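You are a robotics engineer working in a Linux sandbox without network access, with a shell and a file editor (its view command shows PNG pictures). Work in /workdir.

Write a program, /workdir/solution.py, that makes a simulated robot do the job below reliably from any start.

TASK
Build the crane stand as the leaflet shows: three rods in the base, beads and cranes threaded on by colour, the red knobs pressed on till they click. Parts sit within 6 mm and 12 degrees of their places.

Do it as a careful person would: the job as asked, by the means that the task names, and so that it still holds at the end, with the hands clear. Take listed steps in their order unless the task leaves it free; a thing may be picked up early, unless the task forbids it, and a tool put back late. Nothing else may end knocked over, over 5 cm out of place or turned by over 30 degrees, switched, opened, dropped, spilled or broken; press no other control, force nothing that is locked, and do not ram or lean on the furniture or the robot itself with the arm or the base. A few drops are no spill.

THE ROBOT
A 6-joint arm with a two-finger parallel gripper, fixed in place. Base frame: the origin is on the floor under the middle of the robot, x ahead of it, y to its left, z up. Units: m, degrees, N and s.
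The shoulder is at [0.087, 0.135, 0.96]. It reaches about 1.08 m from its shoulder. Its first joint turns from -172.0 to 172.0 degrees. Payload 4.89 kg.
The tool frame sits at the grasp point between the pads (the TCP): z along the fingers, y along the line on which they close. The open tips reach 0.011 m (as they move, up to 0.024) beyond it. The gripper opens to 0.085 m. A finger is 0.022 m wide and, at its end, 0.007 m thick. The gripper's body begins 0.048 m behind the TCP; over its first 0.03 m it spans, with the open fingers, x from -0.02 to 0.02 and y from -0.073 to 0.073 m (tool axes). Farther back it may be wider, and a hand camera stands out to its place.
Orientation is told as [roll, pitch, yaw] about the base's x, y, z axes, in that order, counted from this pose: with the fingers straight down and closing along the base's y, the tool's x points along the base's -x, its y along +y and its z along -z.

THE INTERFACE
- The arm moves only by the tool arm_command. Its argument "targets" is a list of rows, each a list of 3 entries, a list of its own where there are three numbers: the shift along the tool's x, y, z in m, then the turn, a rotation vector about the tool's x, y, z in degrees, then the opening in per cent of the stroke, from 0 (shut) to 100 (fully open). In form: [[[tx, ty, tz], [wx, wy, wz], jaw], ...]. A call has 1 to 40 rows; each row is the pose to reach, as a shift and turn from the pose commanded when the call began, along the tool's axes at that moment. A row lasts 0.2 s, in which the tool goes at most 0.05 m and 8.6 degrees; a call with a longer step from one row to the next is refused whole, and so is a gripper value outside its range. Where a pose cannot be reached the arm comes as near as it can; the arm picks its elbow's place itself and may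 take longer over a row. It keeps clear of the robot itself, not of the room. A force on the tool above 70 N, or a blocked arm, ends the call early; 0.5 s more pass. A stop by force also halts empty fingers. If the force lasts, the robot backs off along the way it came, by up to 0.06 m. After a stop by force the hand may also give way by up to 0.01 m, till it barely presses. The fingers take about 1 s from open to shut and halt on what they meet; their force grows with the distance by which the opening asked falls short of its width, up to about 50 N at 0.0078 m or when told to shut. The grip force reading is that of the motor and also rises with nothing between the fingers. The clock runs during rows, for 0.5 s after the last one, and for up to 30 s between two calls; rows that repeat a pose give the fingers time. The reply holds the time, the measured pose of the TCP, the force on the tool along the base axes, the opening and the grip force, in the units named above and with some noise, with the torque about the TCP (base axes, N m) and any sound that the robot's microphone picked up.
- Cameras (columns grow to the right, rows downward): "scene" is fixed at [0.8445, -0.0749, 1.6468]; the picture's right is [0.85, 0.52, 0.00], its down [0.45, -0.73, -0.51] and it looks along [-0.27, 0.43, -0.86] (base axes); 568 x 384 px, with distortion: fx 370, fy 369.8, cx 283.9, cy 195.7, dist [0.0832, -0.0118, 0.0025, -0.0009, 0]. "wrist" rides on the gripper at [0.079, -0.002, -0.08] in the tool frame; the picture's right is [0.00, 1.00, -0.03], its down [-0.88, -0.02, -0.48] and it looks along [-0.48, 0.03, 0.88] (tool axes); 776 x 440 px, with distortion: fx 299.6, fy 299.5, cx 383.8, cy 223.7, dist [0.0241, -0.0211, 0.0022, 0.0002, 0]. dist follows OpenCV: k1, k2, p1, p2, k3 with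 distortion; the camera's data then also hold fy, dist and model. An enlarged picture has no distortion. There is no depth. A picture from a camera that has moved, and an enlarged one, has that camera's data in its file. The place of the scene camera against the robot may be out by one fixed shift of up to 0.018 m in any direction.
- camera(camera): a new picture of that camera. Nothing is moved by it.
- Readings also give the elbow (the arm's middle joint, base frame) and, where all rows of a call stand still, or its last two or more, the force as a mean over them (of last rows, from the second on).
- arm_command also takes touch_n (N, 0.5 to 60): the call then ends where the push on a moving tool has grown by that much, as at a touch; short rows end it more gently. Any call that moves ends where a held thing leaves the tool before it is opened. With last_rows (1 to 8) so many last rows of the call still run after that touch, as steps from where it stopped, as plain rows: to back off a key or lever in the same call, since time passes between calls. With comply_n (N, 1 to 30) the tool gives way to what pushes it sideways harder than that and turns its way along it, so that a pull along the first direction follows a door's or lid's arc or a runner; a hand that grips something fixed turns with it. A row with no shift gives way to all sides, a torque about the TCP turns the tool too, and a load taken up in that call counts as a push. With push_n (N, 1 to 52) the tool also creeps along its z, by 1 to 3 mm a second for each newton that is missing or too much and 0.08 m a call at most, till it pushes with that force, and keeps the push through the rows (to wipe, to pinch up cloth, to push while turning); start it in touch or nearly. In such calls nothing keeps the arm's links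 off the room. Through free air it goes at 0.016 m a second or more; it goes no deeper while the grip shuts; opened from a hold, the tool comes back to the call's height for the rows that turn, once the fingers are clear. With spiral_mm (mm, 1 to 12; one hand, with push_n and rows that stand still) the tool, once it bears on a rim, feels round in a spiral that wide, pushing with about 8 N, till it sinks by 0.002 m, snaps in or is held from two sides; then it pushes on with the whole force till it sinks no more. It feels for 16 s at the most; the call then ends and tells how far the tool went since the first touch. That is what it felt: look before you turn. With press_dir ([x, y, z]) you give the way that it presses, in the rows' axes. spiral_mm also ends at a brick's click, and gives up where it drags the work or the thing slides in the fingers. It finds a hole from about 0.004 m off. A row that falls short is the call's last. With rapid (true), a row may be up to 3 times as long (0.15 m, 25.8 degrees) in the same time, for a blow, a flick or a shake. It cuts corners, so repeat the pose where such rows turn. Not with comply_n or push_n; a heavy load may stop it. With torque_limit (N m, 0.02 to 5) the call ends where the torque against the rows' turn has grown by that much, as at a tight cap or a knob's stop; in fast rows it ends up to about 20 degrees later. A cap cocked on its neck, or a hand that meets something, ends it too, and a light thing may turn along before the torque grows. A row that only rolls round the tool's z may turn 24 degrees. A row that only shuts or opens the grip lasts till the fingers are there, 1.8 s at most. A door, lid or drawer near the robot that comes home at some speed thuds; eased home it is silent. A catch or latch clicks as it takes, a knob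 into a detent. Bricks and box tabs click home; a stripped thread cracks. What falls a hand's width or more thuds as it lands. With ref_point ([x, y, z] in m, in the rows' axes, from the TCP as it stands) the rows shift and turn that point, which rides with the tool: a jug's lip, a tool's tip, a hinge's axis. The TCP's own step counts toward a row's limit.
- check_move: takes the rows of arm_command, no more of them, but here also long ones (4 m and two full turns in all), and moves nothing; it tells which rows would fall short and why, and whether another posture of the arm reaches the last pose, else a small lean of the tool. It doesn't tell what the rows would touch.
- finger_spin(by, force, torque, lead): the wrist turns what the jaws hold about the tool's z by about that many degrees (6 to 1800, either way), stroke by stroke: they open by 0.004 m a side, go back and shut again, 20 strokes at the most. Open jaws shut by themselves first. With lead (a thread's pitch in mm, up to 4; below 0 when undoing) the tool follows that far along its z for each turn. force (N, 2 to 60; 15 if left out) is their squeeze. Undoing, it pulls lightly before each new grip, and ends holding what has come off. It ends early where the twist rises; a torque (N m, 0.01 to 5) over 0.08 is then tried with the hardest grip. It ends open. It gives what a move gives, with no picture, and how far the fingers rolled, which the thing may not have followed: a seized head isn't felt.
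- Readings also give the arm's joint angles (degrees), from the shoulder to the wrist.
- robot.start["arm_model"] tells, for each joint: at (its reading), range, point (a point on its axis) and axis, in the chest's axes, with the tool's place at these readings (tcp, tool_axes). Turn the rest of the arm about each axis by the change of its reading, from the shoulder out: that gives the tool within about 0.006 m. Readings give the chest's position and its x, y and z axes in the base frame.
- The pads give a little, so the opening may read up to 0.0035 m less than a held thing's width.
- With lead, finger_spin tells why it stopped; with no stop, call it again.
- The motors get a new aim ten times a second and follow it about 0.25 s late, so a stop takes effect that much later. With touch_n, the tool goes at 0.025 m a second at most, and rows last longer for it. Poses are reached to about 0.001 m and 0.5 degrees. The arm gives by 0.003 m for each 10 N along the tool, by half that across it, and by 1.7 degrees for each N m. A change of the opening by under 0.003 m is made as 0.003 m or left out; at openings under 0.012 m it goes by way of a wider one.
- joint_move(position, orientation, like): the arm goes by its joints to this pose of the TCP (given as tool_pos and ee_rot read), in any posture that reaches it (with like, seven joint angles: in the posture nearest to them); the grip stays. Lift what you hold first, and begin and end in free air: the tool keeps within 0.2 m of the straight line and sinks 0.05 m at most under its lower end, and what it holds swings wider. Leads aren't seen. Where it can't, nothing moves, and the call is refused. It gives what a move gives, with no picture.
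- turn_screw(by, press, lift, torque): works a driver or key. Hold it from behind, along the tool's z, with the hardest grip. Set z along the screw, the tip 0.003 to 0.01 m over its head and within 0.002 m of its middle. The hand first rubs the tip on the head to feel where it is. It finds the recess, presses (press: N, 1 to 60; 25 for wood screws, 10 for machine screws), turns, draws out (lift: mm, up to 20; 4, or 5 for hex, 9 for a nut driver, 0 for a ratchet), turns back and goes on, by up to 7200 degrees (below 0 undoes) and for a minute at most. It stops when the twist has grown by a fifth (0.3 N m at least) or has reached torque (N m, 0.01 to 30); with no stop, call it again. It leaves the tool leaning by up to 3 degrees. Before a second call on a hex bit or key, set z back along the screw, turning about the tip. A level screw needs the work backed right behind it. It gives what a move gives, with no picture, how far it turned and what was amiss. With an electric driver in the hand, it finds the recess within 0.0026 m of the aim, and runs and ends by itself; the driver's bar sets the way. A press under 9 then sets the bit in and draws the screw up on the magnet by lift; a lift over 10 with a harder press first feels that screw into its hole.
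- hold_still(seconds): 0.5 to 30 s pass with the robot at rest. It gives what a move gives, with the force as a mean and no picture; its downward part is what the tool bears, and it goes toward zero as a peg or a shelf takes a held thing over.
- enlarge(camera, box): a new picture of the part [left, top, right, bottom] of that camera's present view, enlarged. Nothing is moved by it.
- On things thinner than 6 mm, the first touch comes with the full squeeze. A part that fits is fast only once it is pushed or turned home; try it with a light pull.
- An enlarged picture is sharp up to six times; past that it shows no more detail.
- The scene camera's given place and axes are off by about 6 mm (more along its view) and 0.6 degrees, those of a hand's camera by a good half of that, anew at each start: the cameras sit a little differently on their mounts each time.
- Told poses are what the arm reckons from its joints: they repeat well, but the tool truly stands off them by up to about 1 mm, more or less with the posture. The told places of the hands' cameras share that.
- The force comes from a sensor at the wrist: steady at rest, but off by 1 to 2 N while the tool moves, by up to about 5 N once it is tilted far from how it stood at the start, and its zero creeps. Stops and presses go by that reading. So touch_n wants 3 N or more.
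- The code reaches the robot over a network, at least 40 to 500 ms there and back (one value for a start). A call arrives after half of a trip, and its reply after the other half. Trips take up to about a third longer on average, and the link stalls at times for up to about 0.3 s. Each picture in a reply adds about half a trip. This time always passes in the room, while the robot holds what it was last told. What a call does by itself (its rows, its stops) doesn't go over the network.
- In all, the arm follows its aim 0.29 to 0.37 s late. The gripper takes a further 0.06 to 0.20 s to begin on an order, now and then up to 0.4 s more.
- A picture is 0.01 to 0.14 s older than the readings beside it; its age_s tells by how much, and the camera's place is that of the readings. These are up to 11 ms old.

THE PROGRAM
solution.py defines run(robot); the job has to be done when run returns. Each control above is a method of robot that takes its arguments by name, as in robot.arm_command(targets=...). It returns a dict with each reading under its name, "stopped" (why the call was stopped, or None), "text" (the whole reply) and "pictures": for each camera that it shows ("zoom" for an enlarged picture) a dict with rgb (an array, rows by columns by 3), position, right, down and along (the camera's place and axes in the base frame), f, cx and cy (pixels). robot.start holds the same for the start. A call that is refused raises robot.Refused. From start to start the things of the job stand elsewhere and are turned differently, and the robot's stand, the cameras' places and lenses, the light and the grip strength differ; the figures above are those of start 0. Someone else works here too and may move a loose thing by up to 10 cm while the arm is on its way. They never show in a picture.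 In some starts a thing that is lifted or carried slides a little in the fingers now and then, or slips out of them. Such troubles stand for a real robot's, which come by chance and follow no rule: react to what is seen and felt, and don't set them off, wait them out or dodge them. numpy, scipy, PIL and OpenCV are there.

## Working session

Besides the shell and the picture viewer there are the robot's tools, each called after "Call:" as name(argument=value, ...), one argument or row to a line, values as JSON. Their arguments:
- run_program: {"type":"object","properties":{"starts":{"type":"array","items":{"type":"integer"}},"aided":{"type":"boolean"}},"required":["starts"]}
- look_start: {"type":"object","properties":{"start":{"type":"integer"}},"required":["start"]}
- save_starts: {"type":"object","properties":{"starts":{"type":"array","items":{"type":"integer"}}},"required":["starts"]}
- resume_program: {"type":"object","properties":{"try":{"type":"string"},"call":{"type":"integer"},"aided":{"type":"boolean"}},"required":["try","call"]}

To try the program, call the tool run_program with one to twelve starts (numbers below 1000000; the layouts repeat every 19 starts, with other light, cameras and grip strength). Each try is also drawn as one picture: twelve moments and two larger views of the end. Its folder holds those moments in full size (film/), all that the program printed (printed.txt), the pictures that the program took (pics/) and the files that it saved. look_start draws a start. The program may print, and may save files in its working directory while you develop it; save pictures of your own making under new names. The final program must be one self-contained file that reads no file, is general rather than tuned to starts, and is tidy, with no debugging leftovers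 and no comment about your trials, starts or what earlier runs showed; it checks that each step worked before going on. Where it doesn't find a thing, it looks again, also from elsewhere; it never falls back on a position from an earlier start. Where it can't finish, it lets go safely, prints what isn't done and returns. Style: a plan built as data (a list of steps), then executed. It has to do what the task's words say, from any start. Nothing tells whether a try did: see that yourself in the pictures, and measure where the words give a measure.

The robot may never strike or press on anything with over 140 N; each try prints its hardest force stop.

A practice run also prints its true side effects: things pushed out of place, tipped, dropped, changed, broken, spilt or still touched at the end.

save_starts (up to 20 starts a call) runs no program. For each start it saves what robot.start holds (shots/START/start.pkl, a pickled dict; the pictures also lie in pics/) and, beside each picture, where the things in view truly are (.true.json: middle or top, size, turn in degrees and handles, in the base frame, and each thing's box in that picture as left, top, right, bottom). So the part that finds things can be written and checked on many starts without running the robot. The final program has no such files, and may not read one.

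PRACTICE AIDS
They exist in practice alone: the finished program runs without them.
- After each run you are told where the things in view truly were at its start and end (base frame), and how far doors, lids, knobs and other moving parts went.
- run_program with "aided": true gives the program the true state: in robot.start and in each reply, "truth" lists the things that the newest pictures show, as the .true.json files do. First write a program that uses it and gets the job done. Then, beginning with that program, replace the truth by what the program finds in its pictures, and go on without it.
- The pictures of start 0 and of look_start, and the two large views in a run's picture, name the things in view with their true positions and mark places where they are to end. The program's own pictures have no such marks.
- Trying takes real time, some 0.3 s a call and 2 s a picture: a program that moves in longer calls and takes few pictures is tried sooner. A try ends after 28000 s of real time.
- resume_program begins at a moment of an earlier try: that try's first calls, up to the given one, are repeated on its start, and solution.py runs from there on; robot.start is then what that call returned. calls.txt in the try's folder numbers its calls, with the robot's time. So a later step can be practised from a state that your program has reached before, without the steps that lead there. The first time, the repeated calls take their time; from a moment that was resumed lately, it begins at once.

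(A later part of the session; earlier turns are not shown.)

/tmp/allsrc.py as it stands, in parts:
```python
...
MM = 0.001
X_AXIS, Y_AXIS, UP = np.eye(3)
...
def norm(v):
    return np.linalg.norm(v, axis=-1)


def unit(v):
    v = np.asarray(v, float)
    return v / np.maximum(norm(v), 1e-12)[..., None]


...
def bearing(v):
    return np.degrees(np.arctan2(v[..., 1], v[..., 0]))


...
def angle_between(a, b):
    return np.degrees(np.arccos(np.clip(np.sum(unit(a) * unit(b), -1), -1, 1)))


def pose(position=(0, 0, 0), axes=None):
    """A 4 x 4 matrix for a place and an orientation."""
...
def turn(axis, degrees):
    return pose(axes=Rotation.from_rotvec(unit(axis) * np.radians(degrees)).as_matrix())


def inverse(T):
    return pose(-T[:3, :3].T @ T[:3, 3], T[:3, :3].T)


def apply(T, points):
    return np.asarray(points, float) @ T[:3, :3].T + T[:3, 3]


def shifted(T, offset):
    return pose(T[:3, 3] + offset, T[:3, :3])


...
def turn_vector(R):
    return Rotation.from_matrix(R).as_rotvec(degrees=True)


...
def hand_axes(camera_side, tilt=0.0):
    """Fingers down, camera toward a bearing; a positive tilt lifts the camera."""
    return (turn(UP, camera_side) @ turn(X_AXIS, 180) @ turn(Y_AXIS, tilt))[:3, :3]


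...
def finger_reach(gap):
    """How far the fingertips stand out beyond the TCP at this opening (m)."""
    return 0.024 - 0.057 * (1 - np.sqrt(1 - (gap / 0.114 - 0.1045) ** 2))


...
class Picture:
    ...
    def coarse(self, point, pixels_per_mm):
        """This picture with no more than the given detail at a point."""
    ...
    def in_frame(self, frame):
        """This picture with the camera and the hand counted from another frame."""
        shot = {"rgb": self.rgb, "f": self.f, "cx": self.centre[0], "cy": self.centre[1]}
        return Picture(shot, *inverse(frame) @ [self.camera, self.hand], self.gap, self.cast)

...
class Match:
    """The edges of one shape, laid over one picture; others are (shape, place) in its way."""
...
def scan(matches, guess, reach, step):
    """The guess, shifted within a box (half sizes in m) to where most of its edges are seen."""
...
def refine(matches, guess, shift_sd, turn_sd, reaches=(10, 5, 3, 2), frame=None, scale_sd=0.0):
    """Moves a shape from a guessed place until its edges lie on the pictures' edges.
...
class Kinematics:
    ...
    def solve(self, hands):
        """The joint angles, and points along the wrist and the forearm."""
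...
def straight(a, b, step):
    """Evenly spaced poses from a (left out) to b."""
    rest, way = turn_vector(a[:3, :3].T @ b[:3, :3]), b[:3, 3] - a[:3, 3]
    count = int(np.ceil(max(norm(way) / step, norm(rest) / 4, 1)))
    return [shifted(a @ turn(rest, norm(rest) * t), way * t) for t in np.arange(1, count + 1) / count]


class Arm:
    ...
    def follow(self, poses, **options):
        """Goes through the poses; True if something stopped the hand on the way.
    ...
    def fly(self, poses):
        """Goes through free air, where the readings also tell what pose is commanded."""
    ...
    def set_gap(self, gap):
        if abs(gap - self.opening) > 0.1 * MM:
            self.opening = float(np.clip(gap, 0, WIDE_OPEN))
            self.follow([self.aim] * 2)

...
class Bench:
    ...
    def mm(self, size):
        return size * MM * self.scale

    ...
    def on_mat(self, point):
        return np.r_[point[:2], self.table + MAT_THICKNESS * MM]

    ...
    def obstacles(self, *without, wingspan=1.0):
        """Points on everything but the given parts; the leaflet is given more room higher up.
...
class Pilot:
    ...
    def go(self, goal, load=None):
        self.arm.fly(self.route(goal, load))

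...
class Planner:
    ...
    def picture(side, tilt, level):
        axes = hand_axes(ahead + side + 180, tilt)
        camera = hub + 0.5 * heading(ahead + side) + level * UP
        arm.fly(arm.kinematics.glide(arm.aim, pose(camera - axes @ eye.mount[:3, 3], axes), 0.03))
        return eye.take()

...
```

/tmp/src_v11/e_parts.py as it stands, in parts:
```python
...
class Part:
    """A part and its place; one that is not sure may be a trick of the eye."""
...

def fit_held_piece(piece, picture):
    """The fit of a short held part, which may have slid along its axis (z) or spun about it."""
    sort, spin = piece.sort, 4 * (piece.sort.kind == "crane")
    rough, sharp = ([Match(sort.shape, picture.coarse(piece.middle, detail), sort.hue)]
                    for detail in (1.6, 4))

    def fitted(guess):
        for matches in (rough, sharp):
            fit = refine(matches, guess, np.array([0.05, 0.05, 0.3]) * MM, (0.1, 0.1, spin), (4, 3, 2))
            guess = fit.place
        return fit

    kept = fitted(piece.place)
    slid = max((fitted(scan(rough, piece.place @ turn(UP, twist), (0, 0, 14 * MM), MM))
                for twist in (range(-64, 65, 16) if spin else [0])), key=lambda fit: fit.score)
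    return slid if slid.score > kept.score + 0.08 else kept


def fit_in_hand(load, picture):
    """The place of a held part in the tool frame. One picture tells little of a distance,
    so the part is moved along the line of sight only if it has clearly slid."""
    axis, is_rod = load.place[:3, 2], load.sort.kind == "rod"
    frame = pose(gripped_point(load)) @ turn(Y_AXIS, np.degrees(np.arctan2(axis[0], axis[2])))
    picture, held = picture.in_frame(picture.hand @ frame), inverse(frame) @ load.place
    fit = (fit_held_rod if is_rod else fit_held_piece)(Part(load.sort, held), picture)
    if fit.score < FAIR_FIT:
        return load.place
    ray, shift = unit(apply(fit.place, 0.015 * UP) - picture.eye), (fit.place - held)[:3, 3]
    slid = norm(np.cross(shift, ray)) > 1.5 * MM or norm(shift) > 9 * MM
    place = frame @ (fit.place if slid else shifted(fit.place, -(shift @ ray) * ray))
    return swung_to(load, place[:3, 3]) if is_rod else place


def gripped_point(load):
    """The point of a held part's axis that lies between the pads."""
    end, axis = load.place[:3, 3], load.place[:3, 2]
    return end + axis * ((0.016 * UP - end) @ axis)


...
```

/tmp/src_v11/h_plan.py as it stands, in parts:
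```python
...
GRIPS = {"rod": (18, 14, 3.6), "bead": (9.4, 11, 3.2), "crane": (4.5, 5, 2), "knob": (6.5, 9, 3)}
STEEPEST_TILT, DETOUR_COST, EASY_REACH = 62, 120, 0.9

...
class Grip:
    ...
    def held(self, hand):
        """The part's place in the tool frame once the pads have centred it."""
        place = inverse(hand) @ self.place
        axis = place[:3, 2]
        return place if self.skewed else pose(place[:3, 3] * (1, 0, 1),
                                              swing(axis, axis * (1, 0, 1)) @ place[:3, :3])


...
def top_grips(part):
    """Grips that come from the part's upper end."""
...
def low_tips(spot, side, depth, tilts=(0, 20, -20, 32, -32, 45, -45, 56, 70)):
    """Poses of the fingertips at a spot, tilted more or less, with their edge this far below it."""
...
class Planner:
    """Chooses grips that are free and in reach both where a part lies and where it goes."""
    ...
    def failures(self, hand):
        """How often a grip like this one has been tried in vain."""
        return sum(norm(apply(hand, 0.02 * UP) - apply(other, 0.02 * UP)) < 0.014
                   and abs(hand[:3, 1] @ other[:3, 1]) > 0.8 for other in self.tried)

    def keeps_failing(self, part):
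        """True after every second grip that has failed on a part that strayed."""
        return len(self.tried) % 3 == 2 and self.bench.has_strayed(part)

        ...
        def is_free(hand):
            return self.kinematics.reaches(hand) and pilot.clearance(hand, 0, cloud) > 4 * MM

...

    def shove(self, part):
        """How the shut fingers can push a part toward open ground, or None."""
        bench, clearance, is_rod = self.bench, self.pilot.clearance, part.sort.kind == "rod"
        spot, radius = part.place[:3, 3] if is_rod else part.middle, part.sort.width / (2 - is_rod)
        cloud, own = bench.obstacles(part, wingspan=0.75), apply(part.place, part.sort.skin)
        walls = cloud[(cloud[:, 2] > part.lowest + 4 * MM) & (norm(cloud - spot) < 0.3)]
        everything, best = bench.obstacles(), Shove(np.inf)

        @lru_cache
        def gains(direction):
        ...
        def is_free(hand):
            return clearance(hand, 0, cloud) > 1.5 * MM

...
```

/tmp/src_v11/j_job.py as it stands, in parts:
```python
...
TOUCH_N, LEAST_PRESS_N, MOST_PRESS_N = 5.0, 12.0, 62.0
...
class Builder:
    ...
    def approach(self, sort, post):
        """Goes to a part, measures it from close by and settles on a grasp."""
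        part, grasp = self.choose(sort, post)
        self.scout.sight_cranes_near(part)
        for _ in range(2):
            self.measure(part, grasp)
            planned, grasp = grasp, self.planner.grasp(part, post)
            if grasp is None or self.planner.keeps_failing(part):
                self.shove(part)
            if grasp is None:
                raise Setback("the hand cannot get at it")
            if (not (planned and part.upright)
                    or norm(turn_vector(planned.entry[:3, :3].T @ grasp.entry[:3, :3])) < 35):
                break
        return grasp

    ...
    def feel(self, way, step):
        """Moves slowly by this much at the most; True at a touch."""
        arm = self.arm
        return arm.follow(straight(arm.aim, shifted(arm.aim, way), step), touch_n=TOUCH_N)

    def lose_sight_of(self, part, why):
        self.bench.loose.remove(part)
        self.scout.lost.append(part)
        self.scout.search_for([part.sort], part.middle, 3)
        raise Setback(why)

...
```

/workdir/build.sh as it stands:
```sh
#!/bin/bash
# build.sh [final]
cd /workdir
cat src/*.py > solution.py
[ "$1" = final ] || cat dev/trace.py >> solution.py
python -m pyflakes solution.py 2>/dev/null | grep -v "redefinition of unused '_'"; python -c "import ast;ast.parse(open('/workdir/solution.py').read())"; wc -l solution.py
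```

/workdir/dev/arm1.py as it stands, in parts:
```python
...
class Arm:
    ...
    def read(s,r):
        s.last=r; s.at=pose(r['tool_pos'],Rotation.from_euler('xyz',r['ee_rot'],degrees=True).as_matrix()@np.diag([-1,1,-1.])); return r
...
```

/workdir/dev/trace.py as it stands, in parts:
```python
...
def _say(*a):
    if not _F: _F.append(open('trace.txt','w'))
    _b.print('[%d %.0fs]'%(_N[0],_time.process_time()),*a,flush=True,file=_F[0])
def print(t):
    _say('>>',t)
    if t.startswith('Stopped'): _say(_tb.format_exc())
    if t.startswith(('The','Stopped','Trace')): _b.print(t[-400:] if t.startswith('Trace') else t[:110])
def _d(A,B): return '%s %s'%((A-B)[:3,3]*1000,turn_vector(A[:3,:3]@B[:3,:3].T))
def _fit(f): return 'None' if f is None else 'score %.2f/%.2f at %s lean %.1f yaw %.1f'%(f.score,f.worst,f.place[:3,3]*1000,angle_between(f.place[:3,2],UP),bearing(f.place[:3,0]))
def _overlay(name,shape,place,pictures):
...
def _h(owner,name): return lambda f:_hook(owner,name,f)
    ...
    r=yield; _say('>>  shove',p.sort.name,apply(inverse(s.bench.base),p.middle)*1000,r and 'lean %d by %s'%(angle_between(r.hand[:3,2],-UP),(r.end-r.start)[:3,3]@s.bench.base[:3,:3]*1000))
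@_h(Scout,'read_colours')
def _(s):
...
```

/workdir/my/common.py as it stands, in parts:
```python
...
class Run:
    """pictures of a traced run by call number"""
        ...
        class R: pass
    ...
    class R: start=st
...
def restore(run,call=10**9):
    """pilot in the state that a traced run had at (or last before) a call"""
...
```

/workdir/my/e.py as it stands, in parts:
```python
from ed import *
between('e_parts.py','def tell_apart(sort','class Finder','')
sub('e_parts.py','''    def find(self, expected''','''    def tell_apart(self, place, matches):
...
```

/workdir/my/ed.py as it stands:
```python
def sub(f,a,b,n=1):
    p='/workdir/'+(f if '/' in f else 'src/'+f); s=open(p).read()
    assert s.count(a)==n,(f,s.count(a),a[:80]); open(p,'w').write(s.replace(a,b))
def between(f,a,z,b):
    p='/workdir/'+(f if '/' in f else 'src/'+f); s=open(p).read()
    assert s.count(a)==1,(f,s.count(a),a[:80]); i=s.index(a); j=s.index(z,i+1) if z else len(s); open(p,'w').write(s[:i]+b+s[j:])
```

```bash
cd /workdir/my && export OMP_NUM_THREADS=1 && python - <<'E'
from ed import *
between('e_parts.py','def fit_held_piece','def fit_in_hand','''def fit_held_piece(piece, picture):
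    """The fit of a short held part, which may have slid along its axis (z). A crane is big
    enough to show also how it has spun, and how it has slid along the pads (x)."""
    sort, big = piece.sort, piece.sort.kind == "crane"
    rough, sharp = ([Match(sort.shape, picture.coarse(piece.middle, detail), sort.hue)]
                    for detail in (1.6, 4))

    def fitted(guess, free):
        shift_sd, turn_sd = ((2, 0.1, 2), (0.5, 2, 8)) if free else ((0.05, 0.05, 0.3), (0.1, 0.1, 4 * big))
        for matches in (rough, sharp):
            fit = refine(matches, guess, np.multiply(shift_sd, MM), turn_sd, (9, 6) * free + (4, 3, 2))
            guess = fit.place
        return fit

    kept = fitted(piece.place, False)
    slid = max((fitted(scan(rough, piece.place @ turn(UP, twist), (6 * MM * big, 0, 14 * MM), MM), big)
                for twist in (range(-48, 49, 12) if big else [0])), key=lambda fit: fit.score)
    return slid if slid.score > kept.score + 0.08 * (1 + big) else kept


''')
sub('h_plan.py','''    def shove(self, part):
        """How the shut''','''    def rake(self, crane):
        """(pose, way down, way in) for the shut fingertips to press a wing, the tail or the neck
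        of a far crane to the table and to draw it nearer; or None."""
        bench, cloud = self.bench, self.bench.obstacles(crane)
        inward = (self.kinematics.hub - crane.middle) * (1, 1, 0)
        if norm(inward) < EASY_REACH:
            return None
        limbs = apply(crane.place, bench.mm(np.array([(0, 36, 23), (0, -36, 23), (-31, 0, 33), (27, 0, 31)])))
        for limb, swerve, lean, roll in itertools.product(
                limbs[np.argsort(-limbs @ inward)[:2]], (0, 20, -20), (30, 42, 50, 58), (90, -90)):
            tips = pose(bench.on_mat(limb)) @ turn(UP, bearing(inward) + swerve) @ turn(Y_AXIS, lean)
            hand, down = tips @ pose(finger_reach(0) * UP, hand_axes(roll)), -0.07 * UP
            stops = [shifted(hand, way) for way in (-down, 0 * UP, 0.06 * unit(inward))]
            if not self.failures(stops[0]) and all(self.pilot.is_free(stop, 0, cloud) for stop in stops):
                return stops[0], 1.1 * down, 0.06 * unit(inward)
        return None

    def shove(self, part):
        """How the shut''')
sub('j_job.py','''            if grasp is None or self.planner.keeps_failing(part):
                self.shove(part)
''','''            if grasp is None or self.planner.keeps_failing(part):
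                self.rake(part)
                self.shove(part)
''')
sub('j_job.py','''    def shove(self, part):
''','''    def rake(self, part):
        """Draws a crane nearer if it lies far out."""
        arm, rake = self.arm, part.sort.kind == "crane" and self.planner.rake(part)
        if not rake:
            return
        above, down, inward = rake
        self.planner.tried.append(above)
        arm.set_gap(0)
        self.pilot.go(above)
        self.feel(down, 2 * MM)
        arm.follow(straight(shifted(arm.aim, -MM * UP), shifted(arm.aim, inward - MM * UP), 3 * MM),
                   touch_n=3 * TOUCH_N)
        arm.fly(straight(arm.aim, shifted(arm.aim, -down), 5 * MM))
        self.lose_sight_of(part, "it had to be drawn nearer")

    def shove(self, part):
''')
sub('dev/trace.py','''@_h(Scout,'read_colours')''','''@_h(Planner,'rake')
def _(s,p):
    r=yield; _say('>>  rake',p.sort.name,p.middle*1000,r and 'lean %d'%(angle_between(r[0][:3,2],-UP)))
@_h(Scout,'read_colours')''')
E
cat > t2.py <<'E'
from common import *
p=restore('043_start2049',190); B=p.bench; pl=Planner(p)
part=[q for q in B.loose if q.sort.name=='red crane'][0]
r=pl.rake(part); print(r); print(p.kinematics.solve(r[0])[0], apply(r[0],finger_reach(0)*UP)-part.middle)
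import re
for f in sorted(glob.glob('/workdir/runs/04[03]_*/trace.txt')):
    run=f.split('/')[-2]; R=None; out=''
    for m in re.finditer(r'\[(\d+) \d+s\] +load (\w+) (\w+ crane)',open(f).read()):
        if m[2]=='kept' and run>'040_start2040': continue
        call=int(m[1]); R=R or Run(run); P=R(call)[0]; p=restore(run,call); s=p.bench.sorts[m[3]]
        best=None
        for gg in [g for g in top_grips(Part(s,pose())) if g.cost==0]:
            L=gg.held(gg.hand); fr=pose(gripped_point(Part(s,L)))@turn(Y_AXIS,180); t=time.time()
            ft=fit_held_piece(Part(s,inverse(fr)@L),P.in_frame(P.hand@fr)); t=time.time()-t
            if not best or ft.score>best[0]: best=ft.score,(fr@ft.place-L)[:3,3]*1000,turn_vector((fr@ft.place)[:3,:3]@L[:3,:3].T)
        if m[2]!='kept' or norm(best[1])>.8: print(run,call,m[2],'%.2f'%best[0],best[1].round(1),best[2].round(1),'%.1fs'%t)
E
python t2.py
```

```text
NoneTraceback (most recent call last):
  File "/workdir/my/t2.py", line 4, in <module>
    r=pl.rake(part); print(r); print(p.kinematics.solve(r[0])[0], apply(r[0],finger_reach(0)*UP)-part.middle)
                                                        ~^^^
TypeError: 'NoneType' object is not subscriptable
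```

```bash
cd /workdir/my && export OMP_NUM_THREADS=1 && python - <<'E'
from ed import *
between('h_plan.py','    def rake(self','    def shove(self','''    def rake(self, crane):
        """(pose, way down, way in) for the shut fingertips to press a wing, the tail or the neck
        of a far crane to the table and to draw it nearer; or None."""
        bench, cloud = self.bench, self.bench.obstacles(crane)
        outward = (crane.middle - self.kinematics.hub) * (1, 1, 0)
        if norm(outward) < EASY_REACH:
            return None
        limbs = apply(crane.place, bench.mm(np.array(CRANE_LIMBS)))
        down, inward = -0.07 * UP, -0.06 * unit(outward)
        for limb, swerve in itertools.product(limbs[np.argsort(limbs @ outward)[:2]], range(-40, 41, 10)):
            for tips in low_tips(np.r_[limb[:2], bench.table] - down, bearing(outward) + swerve, 0):
                above = tips @ pose(-finger_reach(0) * UP)
                stops = [shifted(above, way) for way in (0 * UP, 0.75 * down, 0.75 * down + inward)]
                if not self.failures(above) and all(self.pilot.is_free(stop, 0, cloud) for stop in stops):
                    return above, down, inward
        return None

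''')
sub('h_plan.py','''STEEPEST_TILT, DETOUR''','''CRANE_LIMBS = [(0, 36, 23), (0, -36, 23), (-31, 0, 33), (27, 0, 31)]
STEEPEST_TILT, DETOUR''')
E
python t2.py
```

```text
(array([[ 0.62,  0.48,  0.62,  0.58],
       [ 0.34, -0.88,  0.34,  0.89],
       [ 0.71,  0.  , -0.71,  0.83],
       [ 0.  ,  0.  ,  0.  ,  1.  ]]), array([-0.  , -0.  , -0.07]), array([-0.03, -0.05,  0.  ]))
[[  56.36   81.32   21.95  144.72  109.36 -159.43]] [-0.02 -0.02  0.06]
040_start2036 181 kept 0.79 [ 1.3  0.1 -0.8] [-0.1  0.7 -0. ] 0.2s
040_start2036 202 kept 0.70 [ 1.4  0.1 -0.2] [0.1 0.3 0.7] 0.2s
040_start2036 301 SLID 0.75 [ 0.6 -0.   3. ] [ 0.2 -0.2 22.4] 0.2s
040_start2036 321 kept 0.78 [ 1.3  0.1 -1.2] [-0.1  0.7  0. ] 0.2s
040_start2036 341 kept 0.71 [ 1.6  0.1 -0.6] [0.  0.6 0.3] 0.2s
040_start2037 161 kept 0.54 [ 1.  -0.  -0.4] [-0.   0.4 -0.7] 0.2s
040_start2037 204 SLID 0.09 [0.  0.  0.1] [ 0.  -0.   2.9] 0.2s
040_start2037 312 NONE 0.67 [0.9 0.  5.8] [-0.1 -0.6 29.8] 0.2s
040_start2038 182 kept 0.76 [ 1.8  0.1 -1.2] [-0.1  1.   0. ] 0.2s
040_start2038 202 kept 0.86 [ 2.2 -0.  -1.6] [ 0.3  1.6 -0.4] 0.2s
040_start2038 222 kept 0.82 [ 2.9 -0.  -1. ] [ 0.3  1.3 -0.2] 0.2s
040_start2038 310 kept 0.76 [ 1.5 -0.  -1. ] [0.3 1.4 0.3] 0.2s
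040_start2038 330 kept 0.75 [ 2.4  0.1 -1.9] [0.1 1.1 0.3] 0.2s
040_start2038 350 kept 0.79 [ 2.4 -0.  -1.2] [0.4 1.6 0. ] 0.2s
040_start2039 213 kept 0.67 [ 1.9 -0.1 -2. ] [0.1 0.9 0.3] 0.2s
040_start2039 329 kept 0.72 [ 1.7  0.1 -0.9] [-0.2  1.3 -0.1] 0.2s
040_start2039 349 kept 0.73 [ 1.5 -0.  -0.4] [ 0.1  1.3 -0.3] 0.2s
040_start2040 173 kept 0.75 [ 1.7 -0.  -1.4] [ 0.   0.9 -0.1] 0.2s
040_start2040 341 kept 0.77 [ 1.2 -0.  -0.6] [-0.   0.6 -0.2] 0.2s
040_start2043 161 NONE 0.53 [ 4.1 -0.  -0.6] [-0.1  7.6  1.1] 0.2s
040_start2044 289 NONE 0.29 [-0.3 -0.   2.6] [ -0.7   2.1 -35.9] 0.2s
043_start2056 214 NONE 0.14 [ 0. -0.  0.] [-0.  -0.   2.6] 0.2s
043_start2059 329 NONE 0.75 [4.1 0.1 5.8] [ -0.2   1.9 -21.4] 0.2s
043_start2059 339 NONE 0.69 [3.7 0.  5.7] [ -0.1   1.1 -21.5] 0.2s
043_start2059 349 NONE 0.74 [4.  0.1 5.7] [ -0.1   1.7 -21.5] 0.2s
043_start2059 359 NONE 0.75 [3.9 0.1 5.8] [ -0.1   1.6 -21.5] 0.2s
```

```bash
cd /workdir/my && export OMP_NUM_THREADS=1 && cat > t2.py <<'E'
from common import *
import re,inspect,common
src=common._src; a=src.index('def fit_held_piece'); b=src.index('def fit_in_hand')
exec(src[a:b].replace('    return slid if','    return kept,slid\n    return slid if'))
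for f in sorted(glob.glob('/workdir/runs/040_*/trace.txt'))[:8]:
    run=f.split('/')[-2]; R=None; out=''
    for m in re.finditer(r'\[(\d+) \d+s\] +load (kept) (\w+ crane)',open(f).read()):
        call=int(m[1]); R=R or Run(run); P=R(call)[0]; p=restore(run,call); s=p.bench.sorts[m[3]]
        res=[]
        for gg in [g for g in top_grips(Part(s,pose())) if g.cost==0]:
            L=gg.held(gg.hand); fr=pose(gripped_point(Part(s,L)))@turn(Y_AXIS,180)
            k,sl=fit_held_piece(Part(s,inverse(fr)@L),P.in_frame(P.hand@fr)); res.append((k.score,sl.score))
        k,sl=max(res,key=lambda r:r[1])
        if sl>.5: out+=' %.2f/%.2f'%(k,sl)
    print(run,out)
E
python t2.py; python mkresume.py 043_start2049 176 1
```

```text
040_start2036  0.67/0.76 0.60/0.79 0.37/0.70 0.59/0.78 0.52/0.71
040_start2037  0.52/0.65 0.45/0.56 0.62/0.72 0.56/0.68
040_start2038  0.45/0.76 0.46/0.86 0.22/0.82 0.59/0.76 0.47/0.75 0.45/0.79
040_start2039  0.49/0.67 0.63/0.71 0.50/0.72 0.49/0.73 0.22/0.76
040_start2040  0.50/0.75 0.73/0.79 0.65/0.76 0.68/0.72 0.75/0.76 0.53/0.77
040_start2041  0.69/0.70 0.62/0.73 0.67/0.70 0.48/0.73 0.51/0.74 0.42/0.71
040_start2042  0.66/0.73 0.49/0.67 0.31/0.64 0.42/0.62 0.38/0.68 0.37/0.68
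040_start2043  0.50/0.68 0.42/0.68 0.46/0.66 0.41/0.73 0.39/0.57
2655 solution.py
state of 176
```

Call:
resume_program(
  try="043_start2049",
  call=176,
)

```text
start 2049: the program ran to its end; ended at 465 s after 39 calls; force stops 0; side effects: none; picture: runs/044_start2049/film.png
truly, at the start (base frame, m): slate crane base middle [0.596, 0.529, 0.748], turned 49.0 degrees; brass rod middle [0.896, 0.333, 0.811], turned 0.0 degrees; white paper bead middle [0.727, 0.208, 0.755], turned 152.0 degrees; small red crane middle [0.562, 0.838, 0.758], turned 124.0 degrees; white paper bead middle [0.815, 0.359, 0.747], turned 95.0 degrees; small green crane middle [0.254, 0.701, 0.758], turned 146.0 degrees; brass rod middle [0.924, 0.323, 0.811], turned 54.0 degrees; white paper bead middle [0.773, 0.177, 0.755], turned -88.0 degrees; small yellow crane middle [0.473, 0.635, 0.765], turned 51.0 degrees; white paper bead middle [0.9, 0.249, 0.755], turned -155.0 degrees; small orange crane middle [0.413, 0.561, 0.765], turned 51.0 degrees; brass rod middle [0.984, 0.255, 0.811], turned -159.0 degrees; white paper bead middle [0.843, 0.128, 0.755], turned -88.0 degrees; small purple crane middle [0.532, 0.709, 0.765], turned 51.0 degrees; white paper bead middle [0.9, 0.147, 0.755], turned -22.0 degrees; small blue crane middle [0.324, 0.76, 0.76], turned -78.0 degrees
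truly, at the end (base frame, m): slate crane base middle [0.596, 0.529, 0.748], turned 49.0 degrees; brass rod middle [0.523, 0.447, 0.811], turned 15.0 degrees; white paper bead middle [0.727, 0.208, 0.755], turned 152.0 degrees; small red crane middle [0.524, 0.446, 0.808], turned 49.0 degrees; white paper bead middle [0.668, 0.612, 0.773], turned 97.0 degrees; brass rod middle [0.596, 0.529, 0.811], turned 71.0 degrees; white paper bead middle [0.773, 0.177, 0.755], turned -88.0 degrees; small yellow crane middle [0.473, 0.635, 0.765], turned 51.0 degrees; white paper bead middle [0.9, 0.249, 0.755], turned -155.0 degrees; small orange crane middle [0.413, 0.561, 0.765], turned 51.0 degrees; brass rod middle [0.669, 0.612, 0.811], turned -141.0 degrees; small purple crane middle [0.532, 0.709, 0.765], turned 51.0 degrees; white paper bead middle [0.597, 0.53, 0.773], turned 4.0 degrees; small blue crane middle [0.324, 0.76, 0.76], turned -78.0 degrees; red end knob middle [0.788, 0.274, 0.752], turned -113.0 degrees; red end knob middle [0.801, 0.226, 0.752], turned 72.0 degrees
The steps are done
```

```bash
cd /workdir && ./tr.sh 044_start2049 0 999 "STEP|>>|measure|set down|take|load|!" 130 | head -32; cd my; export OMP_NUM_THREADS=1; python - <<'E'
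from ed import *
sub('e_parts.py','''    return slid if slid.score > kept.score + 0.08 * (1 + big) else kept
''','''    moved = norm(apply(slid.place, sort.skin) - apply(kept.place, sort.skin)).mean()
    return slid if slid.score > kept.score + 0.08 and moved > 4 * MM * big else kept
''')
E
python mkresume.py 043_start2059 315 1; ../tr.sh 043_start2059 2>/dev/null; cd ..; grep -n "STEP put the orange" runs/043_start2059/trace.txt;  ./tr.sh 043_start2051 47 75 "load|lower|!" 130
```

```text
[1 1s] STEP put the red crane (left)
[5 3s] measure red crane score 0.72/0.71 at [620.69 911.83 735.64] lean 0.5 yaw 127.4 moved [-0.38 0.16 -0.2 ]
[5 3s] >> rake red crane [620.56 911.78 750.31] lean 45
[9 3s] ! stopped in row 35 [ 0.8 -5.1 3.6] [584.3 885.7 767.8]
[17 9s] >> put the red crane (left): it had to be drawn nearer
[19 9s] take cost 84 tilt 46 skew 0 open 15.5 in [-27. -42. 59.] q [ 50. 83. 27. 156. 85. 146.]
[24 9s] taken gap 10.80 width 10.46
[31 10s] load kept red crane 0.78 [-0.22 -0.05 -0.08] [ 0.08 -0.65 -0.04]
[39 11s] >> The steps are done
2656 solution.py
state of 315
136:[315 88s] STEP put the orange crane (middle)
[61 41s] load NONE rod 0.39 [0. 0. 0.] [0. 0. 0.]
[63 41s] ! stopped in row 4 [-0.2 0.2 1.2] [689.3 449.6 920.6]
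[64 41s] lower False (0, 0) drop 0.0 vs seat [13.4 8.76 46.7 ] F [-0.6 0.5 0.6] q [ 25. 33. 83. 137. 88. -5.]
[69 41s] load SLID rod 0.52 [ 7.74 -0.57 0.85] [-0.23 -3.19 0. ]
[71 41s] ! stopped in row 19 [-0.2 0.1 0.9] [691. 450.9 903.7]
[71 41s] lower True (0, 0) drop 0.0 vs seat [0.32 0.19 1.74] F [-0.2 0.1 0.9] q [ 25. 39. 77. 126. 89. -5.]
```

Call:
resume_program(
  try="043_start2059",
  call=315,
)

```text
start 2059: the program ran to its end; ended at 671 s after 23 calls; force stops 0; side effects: none; picture: runs/045_start2059/film.png
truly, at the start (base frame, m): slate crane base middle [0.522, 0.347, 0.748], turned -135.0 degrees; brass rod middle [0.839, 0.204, 0.814], turned 60.0 degrees; white paper bead middle [0.672, 0.143, 0.747], turned 89.0 degrees; small red crane middle [0.456, 0.74, 0.758], turned -179.0 degrees; white paper bead middle [0.746, -0.037, 0.755], turned 53.0 degrees; small blue crane middle [0.325, 0.581, 0.766], turned 45.0 degrees; brass rod middle [0.852, 0.173, 0.814], turned -116.0 degrees; white paper bead middle [0.757, 0.038, 0.755], turned 176.0 degrees; small yellow crane middle [0.407, 0.498, 0.766], turned 45.0 degrees; white paper bead middle [0.812, 0.126, 0.755], turned -26.0 degrees; small orange crane middle [0.337, 0.429, 0.766], turned 45.0 degrees; brass rod middle [0.904, 0.171, 0.814], turned -45.0 degrees; white paper bead middle [0.89, 0.06, 0.755], turned 9.0 degrees; small purple crane middle [0.477, 0.567, 0.766], turned 45.0 degrees; white paper bead middle [0.887, 0.097, 0.755], turned 21.0 degrees; small green crane middle [0.255, 0.511, 0.766], turned 45.0 degrees
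truly, at the end (base frame, m): slate crane base middle [0.522, 0.347, 0.748], turned -135.0 degrees; brass rod middle [0.603, 0.427, 0.814], turned 90.0 degrees; small red crane middle [0.44, 0.267, 0.811], turned 44.0 degrees; small blue crane middle [0.441, 0.266, 0.867], turned 45.0 degrees; brass rod middle [0.522, 0.347, 0.814], turned -101.0 degrees; white paper bead middle [0.602, 0.427, 0.774], turned -161.0 degrees; small yellow crane middle [0.522, 0.348, 0.811], turned 44.0 degrees; small orange crane middle [0.521, 0.347, 0.867], turned 45.0 degrees; small purple crane middle [0.603, 0.428, 0.81], turned 45.0 degrees; white paper bead middle [0.603, 0.427, 0.83], turned 20.0 degrees; small green crane middle [0.255, 0.511, 0.766], turned 45.0 degrees; red end knob middle [0.697, 0.012, 0.753], turned -99.0 degrees; red end knob middle [0.789, 0.195, 0.753], turned 169.0 degrees; red end knob middle [0.83, -0.012, 0.753], turned 43.0 degrees; crane stand leaflet middle [0.811, 0.555, 0.867], turned -35.0 degrees; crane board middle [0.366, 0.539, 0.743], turned -45.0 degrees
The steps are done
```

```bash
cd /workdir && cat build.sh && ./build.sh final && wc solution.py && awk 'length>108' solution.py | head; python -m pyflakes solution.py 2>&1 | head; python -c "import ast;ast.parse(open('solution.py').read())"; grep -n -i -E "trace|debug|open\(|pickle|imwrite|truth|trial|earlier run|start [0-9]" solution.py | head -20
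```

```text
#!/bin/bash
# build.sh [final]
cd /workdir
cat src/*.py > solution.py
[ "$1" = final ] || cat dev/trace.py >> solution.py
python -m pyflakes solution.py 2>/dev/null | grep -v "redefinition of unused '_'"; python -c "import ast;ast.parse(open('/workdir/solution.py').read())"; wc -l solution.py
2525 solution.py
  2525  15337 126154 solution.py
python3.13: No module named pyflakes
```

```bash
cd /workdir && wc -l src/*.py && cat src/j_job.py
```

```text
   121 src/a_geom.py
   166 src/b_shapes.py
   279 src/c_vision.py
   150 src/d_survey.py
   316 src/e_parts.py
   199 src/f_arm.py
   246 src/g_bench.py
   405 src/h_plan.py
   274 src/i_scout.py
   369 src/j_job.py
  2525 total
# ---------------------------------------------------------------- the job

TOUCH_N, LEAST_PRESS_N, MOST_PRESS_N = 5.0, 12.0, 62.0
STRAIGHT, STRAIGHT_ENOUGH = 5.0, 9.0
ATTEMPTS = 16
POST_NAMES = ("left", "middle", "right")
# Where a part is tried, one look after the other (mm, along and across the pads).
FEELERS = [(0, 0)] * 3 + [(2.5, 0), (-2.5, 0), (0, 2.5), (0, -2.5), (4.5, 0), (-4.5, 0)]


@dataclass(frozen=True)
class Step:
    action: str
    part: str
    post: int = None

    def __str__(self):
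        where = "" if self.post is None else f" ({POST_NAMES[self.post]})"
        return f"{self.action} the {self.part}{where}"


def make_plan(colours):
    """The leaflet's steps: rods, beads, lower cranes, beads, upper cranes, knobs."""
    def layer(parts):
        return [Step("put", part, post) for post, part in enumerate(parts)]

    cranes, straighten = [f"{colour} crane" for colour in colours], Step("straighten", "cranes")
    knobs = [Step(action, "knob", post) for post in range(3) for action in ("put", "press")]
    return [*layer(["rod"] * 3), *layer(["bead"] * 3), *layer(cranes[:3]), *layer(["bead"] * 3),
            straighten, *layer(cranes[3:]), *knobs, straighten]


class Builder:
    """Carries out the steps of the plan."""

    def __init__(self, pilot):
        self.pilot, self.bench, self.arm = pilot, pilot.bench, pilot.arm
        self.scout, self.planner = Scout(pilot), Planner(pilot)
        self.load = None
        self.attempt = self.clicks_before = 0
        self.doubts = []

    def do(self, step):
        action = {"put": self.put, "press": self.press, "straighten": self.straighten}[step.action]
        for self.attempt in range(ATTEMPTS):
            try:
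                return action(step)
            except Setback as setback:
                print(f"{step}: {setback}")
        raise CannotFinish(f"gave up on: {step}")

    def put(self, step):
        sort, post = self.bench.sorts[step.part], step.post
        try:
            if self.load is None:
                grasp = self.approach(sort, post)
                self.take(grasp)
                self.lift(grasp, post)
                if grasp.aside is not None:
                    self.set_down(grasp.aside)
                    raise Setback("it had to be set down for a better grip")
            views = self.insert(post).views[:1]
            self.let_go(self.bench.entry(post)[2])
        except Slipped:
            self.load, views = None, []
            if norm((self.arm.at[:3, 3] - self.bench.entry(post))[:2]) > 0.04:
                self.scout.search_for([sort], self.arm.at[:3, 3], 7)
                raise
        self.confirm(sort, post, views)

    def choose(self, sort, post):
        """The handiest part of this sort and, if it stands upright, a grasp for it.
        A part that has strayed comes first."""
        scout = self.scout
        if not any(part.sure for part in scout.known(sort)):
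            scout.search_for([sort], self.arm.at[:3, 3], 18)
        if not scout.known(sort):
            raise CannotFinish(f"no {sort.name} is to be seen")
        ranks = {part: (not part.sure, not self.bench.has_strayed(part)) for part in scout.known(sort)}
        grasps = {part: self.planner.grasp(part, post) if part.upright else None
                  for part in ranks if ranks[part] == min(ranks.values())}
        return min(grasps.items(), key=lambda option: option[1].cost if option[1] else np.inf)

    def approach(self, sort, post):
        """Goes to a part, measures it from close by and settles on a grasp."""
        part, grasp = self.choose(sort, post)
        self.scout.sight_cranes_near(part)
        for _ in range(2):
            self.measure(part, grasp)
            planned, grasp = grasp, self.planner.grasp(part, post)
            if grasp is None or self.planner.keeps_failing(part):
                self.rake(part)
                self.shove(part)
            if grasp is None:
                raise Setback("the hand cannot get at it")
            if (not (planned and part.upright)
                    or norm(turn_vector(planned.entry[:3, :3].T @ grasp.entry[:3, :3])) < 35):
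                break
        return grasp

    def measure(self, part, grasp):
        bench, pilot, scout, sort = self.bench, self.pilot, self.scout, part.sort
        self.arm.set_gap(grasp.opening if grasp else WIDE_OPEN)
        views = grasp and pilot.viewpoints(grasp.entry, grasp.opening, focus(part))
        if views:
            pictures = scout.pictures_from(views, focus(part), CLOSE_FIELD[sort.kind])
        else:
            size = max(0.125, 1.4 * sort.length)
            views = pilot.lookouts(part.middle, size + 0.1, (0, 25, -25)[self.attempt % 3],
                                   low=bench.cranes_near(part, 0.065))
            if sort.kind == "rod":
                views.append(pilot.lookout(part.middle, size + 0.1, 0, 42))
            pictures = scout.pictures_from(views, part.middle, size)
        fit = measure_part(part, pictures, bench.screens(), bench.props()) if len(pictures) > 1 else None
        if fit:
            part.place = fit.place
        elif not part.sure or not scout.was_lost(part):
            self.lose_sight_of(part, "it is not where it was seen")
        if sort.kind == "knob":
            scout.sight_bore(part, pictures)

    def rake(self, part):
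        """Draws a crane nearer if it lies far out."""
        arm, rake = self.arm, part.sort.kind == "crane" and self.planner.rake(part)
        if not rake:
            return
        above, down, inward = rake
        self.planner.tried.append(above)
        arm.set_gap(0)
        self.pilot.go(above)
        self.feel(down, 2 * MM)
        arm.follow(straight(shifted(arm.aim, -MM * UP), shifted(arm.aim, inward - MM * UP), 3 * MM),
                   touch_n=3 * TOUCH_N)
        arm.fly(straight(arm.aim, shifted(arm.aim, -down), 5 * MM))
        self.lose_sight_of(part, "it had to be drawn nearer")

    def shove(self, part):
        """Pushes a part that cannot be taken where it lies, if there is room for that."""
        arm, shove = self.arm, self.planner.shove(part)
        if shove is None:
            return
        self.planner.tried.append(shove.hand)
        arm.set_gap(0)
        self.pilot.go(shove.entry)
        is_rod = part.sort.kind == "rod"
        if (arm.follow(straight(arm.aim, shove.start, 3 * MM), touch_n=TOUCH_N)
                or is_rod and self.feel(-12 * MM * UP, MM)):
            arm.fly([shifted(arm.aim, MM * UP)])
        start = arm.aim
        if (start - shove.start)[2, 3] < 3 * MM:
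            to_foot = part.place[:3, 3] - apply(start, finger_reach(0) * UP)
            for way in heading(bearing(part.place[:3, 2]) + np.array([90, 0])) if is_rod else ():
                self.feel(np.clip(to_foot @ way, -7 * MM, 7 * MM) * way, 1.5 * MM)
            self.feel((shove.end - shove.start)[:3, 3], 2.5 * MM)
            arm.follow(straight(arm.aim, shifted(start, MM * UP), 6 * MM))
        arm.fly(straight(arm.aim, shove.entry, 8 * MM))
        self.lose_sight_of(part, "it had to be pushed into the open")

    def feel(self, way, step):
        """Moves slowly by this much at the most; True at a touch."""
        arm = self.arm
        return arm.follow(straight(arm.aim, shifted(arm.aim, way), step), touch_n=TOUCH_N)

    def lose_sight_of(self, part, why):
        self.bench.loose.remove(part)
        self.scout.lost.append(part)
        self.scout.search_for([part.sort], part.middle, 3)
        raise Setback(why)

    def take(self, grasp):
        arm, part, sort, grip = self.arm, grasp.part, grasp.part.sort, grasp.grip
        self.planner.tried.append(grip.hand)
        arm.set_gap(grasp.opening)
        self.pilot.go(grasp.entry)
        nearly = shifted(grip.hand, 4 * MM * unit((grasp.entry - grip.hand)[:3, 3]))
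        if arm.follow(straight(arm.aim, nearly, 4 * MM) + straight(nearly, grip.hand, 1.4 * MM),
                      touch_n=TOUCH_N):
            if norm((arm.at - grip.hand)[:3, 3]) > max(grip.slack, 2.5 * MM):
                arm.fly(straight(arm.aim, grasp.entry, 0.01))
                raise Setback("the fingers met something")
            arm.fly([shifted(arm.aim, 0.5 * MM * UP)])
        squeeze = self.bench.mm(GRIPS[sort.kind][2])
        if not any(arm.close_on(size - squeeze) for size in [sort.length] * grip.skewed + [sort.width]):
            arm.set_gap(grasp.opening)
            arm.fly(straight(arm.aim, grasp.entry, 0.01))
            self.lose_sight_of(part, "the fingers missed it")
        self.planner.tried.clear()
        self.bench.loose.remove(part)
        self.load = Part(sort, grip.held(arm.at))

    def lift(self, grasp, post):
        """Parts that can roll are carried low over the table; the others leave the way the hand came."""
        arm, rolls = self.arm, self.load.sort.kind in ("bead", "knob")
        poses = self.pilot.low_way(post, self.load) if rolls and grasp.aside is None else []
        if not poses:
            freed = shifted(arm.aim, (18 if grasp.part.upright else 4) * MM * UP)
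            poses = (straight(arm.aim, freed, 5 * MM) + straight(freed, grasp.entry, 0.01)
                     + straight(grasp.entry, shifted(grasp.entry, LIFT * UP), 0.01))
        arm.fly(poses)
        self.check_grip()

    def stance(self, post):
        stance = self.planner.stance(self.load, post)
        if stance is None:
            self.set_down()
            raise Setback("it cannot be brought there in this grip")
        return stance

    def insert(self, post):
        """Brings the held part down into its hole or onto its rod."""
        for feeler in FEELERS:
            self.find_post(post)
            self.scout.sight_load(self.load)
            self.check_stack(post)
            stance, self.clicks_before = self.stance(post), self.arm.clicks
            if self.lower(stance, post, feeler):
                return stance
        self.set_down()
        raise Setback("it would not go on")

    def find_post(self, post):
        """Measures where the held part goes in: from close by, else from farther off."""
        scout, kind = self.scout, self.load.sort.kind
        for swerve in (None, None, 0, 25, -25):
            target = self.bench.entry(post) - (0 if kind == "rod" else 0.012) * UP
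            views = (self.stance(post).views if swerve is None
                     else self.pilot.lookouts(target, 0.25 + self.load.sort.length, swerve))
            pictures = scout.pictures_from(views, target, 0.11 if kind == "knob" else 0.06, self.load)
            self.check_grip()
            if len(pictures) > 1 and scout.sight_post(post, pictures):
                return
            if scout.find_base_again(self.load):
                self.check_stack(post)
        raise CannotFinish(f"the {POST_NAMES[post]} {'hole' if kind == 'rod' else 'rod'} is not to be seen")

    def check_stack(self, post):
        """The part that went on last must still be there, or else it is put on again first."""
        stack = self.bench.stacks[post]
        if not stack or self.scout.finds_on_post(stack[-1], post, [self.arm.aim], self.load):
            return
        if self.load:
            self.set_down()
        gone = stack.pop()
        self.scout.search_for([gone.sort], gone.middle, 5)
        self.do(Step("put", gone.sort.name, post))
        raise Setback(f"the {gone.sort.name} had come off")

    def check_grip(self):
        if not self.arm.holds():
            raise Slipped("it is no longer in the fingers")

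    def lower(self, stance, post, feeler):
        """Whether the part went down as far as it should."""
        arm, bench, sort = self.arm, self.bench, self.load.sort
        entry, seat = bench.entry(post), bench.seat(sort, post)
        depth, hover = (entry - seat)[2] - stance.drop, HOVER * (2 if sort.kind == "rod" else 1)
        last = depth + (1.5 if sort.kind in ("rod", "knob") else -0.5) * MM
        across = stance.hand[:3, 1]
        aside = np.dot(feeler, [np.cross(across, UP), across]) * MM

        def hand_at(sunk):
            return shifted(stance.hand, entry + aside + sunk * (unit(seat - entry) if sunk > 0 else -UP))

        self.pilot.go(hand_at(-hover), self.load)
        marks = [-hover, -4 * MM, 4 * MM, max(last - 4 * MM, 5 * MM), last]
        arm.follow([hand for a, b, step in zip(marks, marks[1:], (4, 1.5, 5, 1.5))
                    for hand in straight(hand_at(a), hand_at(b), step * MM)], touch_n=TOUCH_N)
        self.check_grip()
        sunk = entry[2] - (arm.at @ self.load.place)[2, 3]
        if sunk > min(depth - 3.5 * MM, 12 * MM):
            return True
        if sort.kind == "rod" and abs(sunk) > 1.5 * MM:
            self.scout.note_touch(self.load, sunk)
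        arm.fly(straight(arm.aim, hand_at(min(sunk, 0) - hover), 6 * MM))
        return False

    def let_go(self, height):
        """Opens the fingers and lifts them to above the part and above a height."""
        arm, load = self.arm, self.load
        height = max(height, apply(arm.at @ load.place, load.sort.skin)[:, 2].max())
        self.load = None
        arm.set_gap(max(load.sort.width, arm.gap) + 8 * MM)
        rise = height + HOVER + 6 * MM - apply(arm.aim, finger_reach(load.sort.width) * UP)[2]
        arm.fly(arm.kinematics.glide(arm.aim, shifted(arm.aim, rise * UP), 0.012))

    def set_down(self, hand=None):
        """Puts the held part on a clearing or, if there is none, on what lies below it."""
        arm, load = self.arm, self.load
        hand = self.planner.detour(load, arm.aim)[1] if hand is None else hand
        if hand is not None:
            self.pilot.go(shifted(hand, 0.025 * UP), load)
        fall = Part(load.sort, arm.aim @ load.place).lowest - self.bench.table + 4 * MM
        self.feel(-fall * UP, 2 * MM)
        self.bench.loose.append(Part(load.sort, arm.at @ load.place))
        self.let_go(self.bench.table)

    def confirm(self, sort, post, views):
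        """Checks that the part sits in its place."""
        bench, scout = self.bench, self.scout
        part = Part(sort, pose(bench.seat(sort, post), bench.base[:3, :3]))
        if not scout.finds_on_post(part, post, views):
            scout.search_for([sort], part.middle, 5)
            raise Setback("it is not seen in its place")
        bench.stacks[post].append(part)

    def press(self, step):
        """Pushes the knob down with the shut fingertips until it has clicked."""
        arm, hand = self.arm, self.planner.press(self.bench.stacks[step.post][-1])
        if hand is None:
            raise CannotFinish("the hand cannot get at the knob")
        arm.set_gap(0)
        self.pilot.go(shifted(hand, HOVER * UP))
        arm.follow(straight(arm.aim, shifted(hand, 3 * MM * UP), 4 * MM))
        unloaded, push = arm.force[2], 0.0
        while (push < (LEAST_PRESS_N if arm.clicks > self.clicks_before else MOST_PRESS_N)
               and (hand - arm.at)[2, 3] < 9 * MM):
            goal = shifted(arm.aim, (hand - arm.at)[:3, 3] * (0.8, 0.8, 0) - 2.5 * MM * UP)
            if arm.follow(straight(arm.aim, goal, 1.3 * MM) + [goal] * 2):
                break
            push = abs(arm.force[2] - unloaded)
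        arm.follow(straight(arm.aim, hand, 3 * MM))
        arm.fly(straight(arm.aim, shifted(hand, 0.03 * UP), 8 * MM))
        if arm.clicks > self.clicks_before:
            return
        if push < LEAST_PRESS_N and self.scout.find_base_again():
            self.check_stack(step.post)
        if push < MOST_PRESS_N or self.attempt == 0:
            raise Setback("no click was heard")
        self.doubts.append(f"no click was heard from the {POST_NAMES[step.post]} knob")

    def straighten(self, step):
        """Pushes round every crane that has turned on its rod, until all are seen straight."""
        pushed = []
        for _ in range(8):
            turns = self.scout.sight_cranes(elevation=(40, 50, 30)[self.attempt % 3])
            crane, angle = max(turns.items(), key=lambda item: abs(item[1]))
            if abs(angle) < (STRAIGHT if self.attempt < 2 else STRAIGHT_ENOUGH):
                return
            farther = 3 * np.sign(angle) * min(pushed.count((crane, angle > 0)), 3)
            pushed.append((crane, angle > 0))
            poses = self.planner.stroke(crane, angle + farther)
            if poses is None:
                raise Setback(f"the hand cannot get at the {crane.sort.name}")
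            self.arm.set_gap(0)
            self.pilot.go(poses[0])
            if self.arm.follow(poses, touch_n=TOUCH_N):
                self.arm.back_off()
        raise Setback(f"the {step.part} are still askew")


def run(robot):
    arm = Arm(robot)
    eye = Eye(robot, arm)
    builder, to_do = None, ["everything"]
    try:
        bench, overview = survey(arm, eye, robot.start["pictures"]["scene"])
        builder = Builder(Pilot(arm, eye, bench))
        to_do = make_plan(builder.scout.read_colours())
        builder.scout.take_stock(overview)
        while to_do:
            builder.do(to_do[0])
            to_do.pop(0)
        print(", but ".join(["The crane stand is built"] + builder.doubts) + ".")
    except Exception as trouble:
        print(f"Stopped: {trouble}. Not done: {'; '.join(map(str, to_do))}.")
        with suppress(Setback, robot.Refused):
            if builder and builder.load:
                builder.set_down()
            arm.back_off()
```

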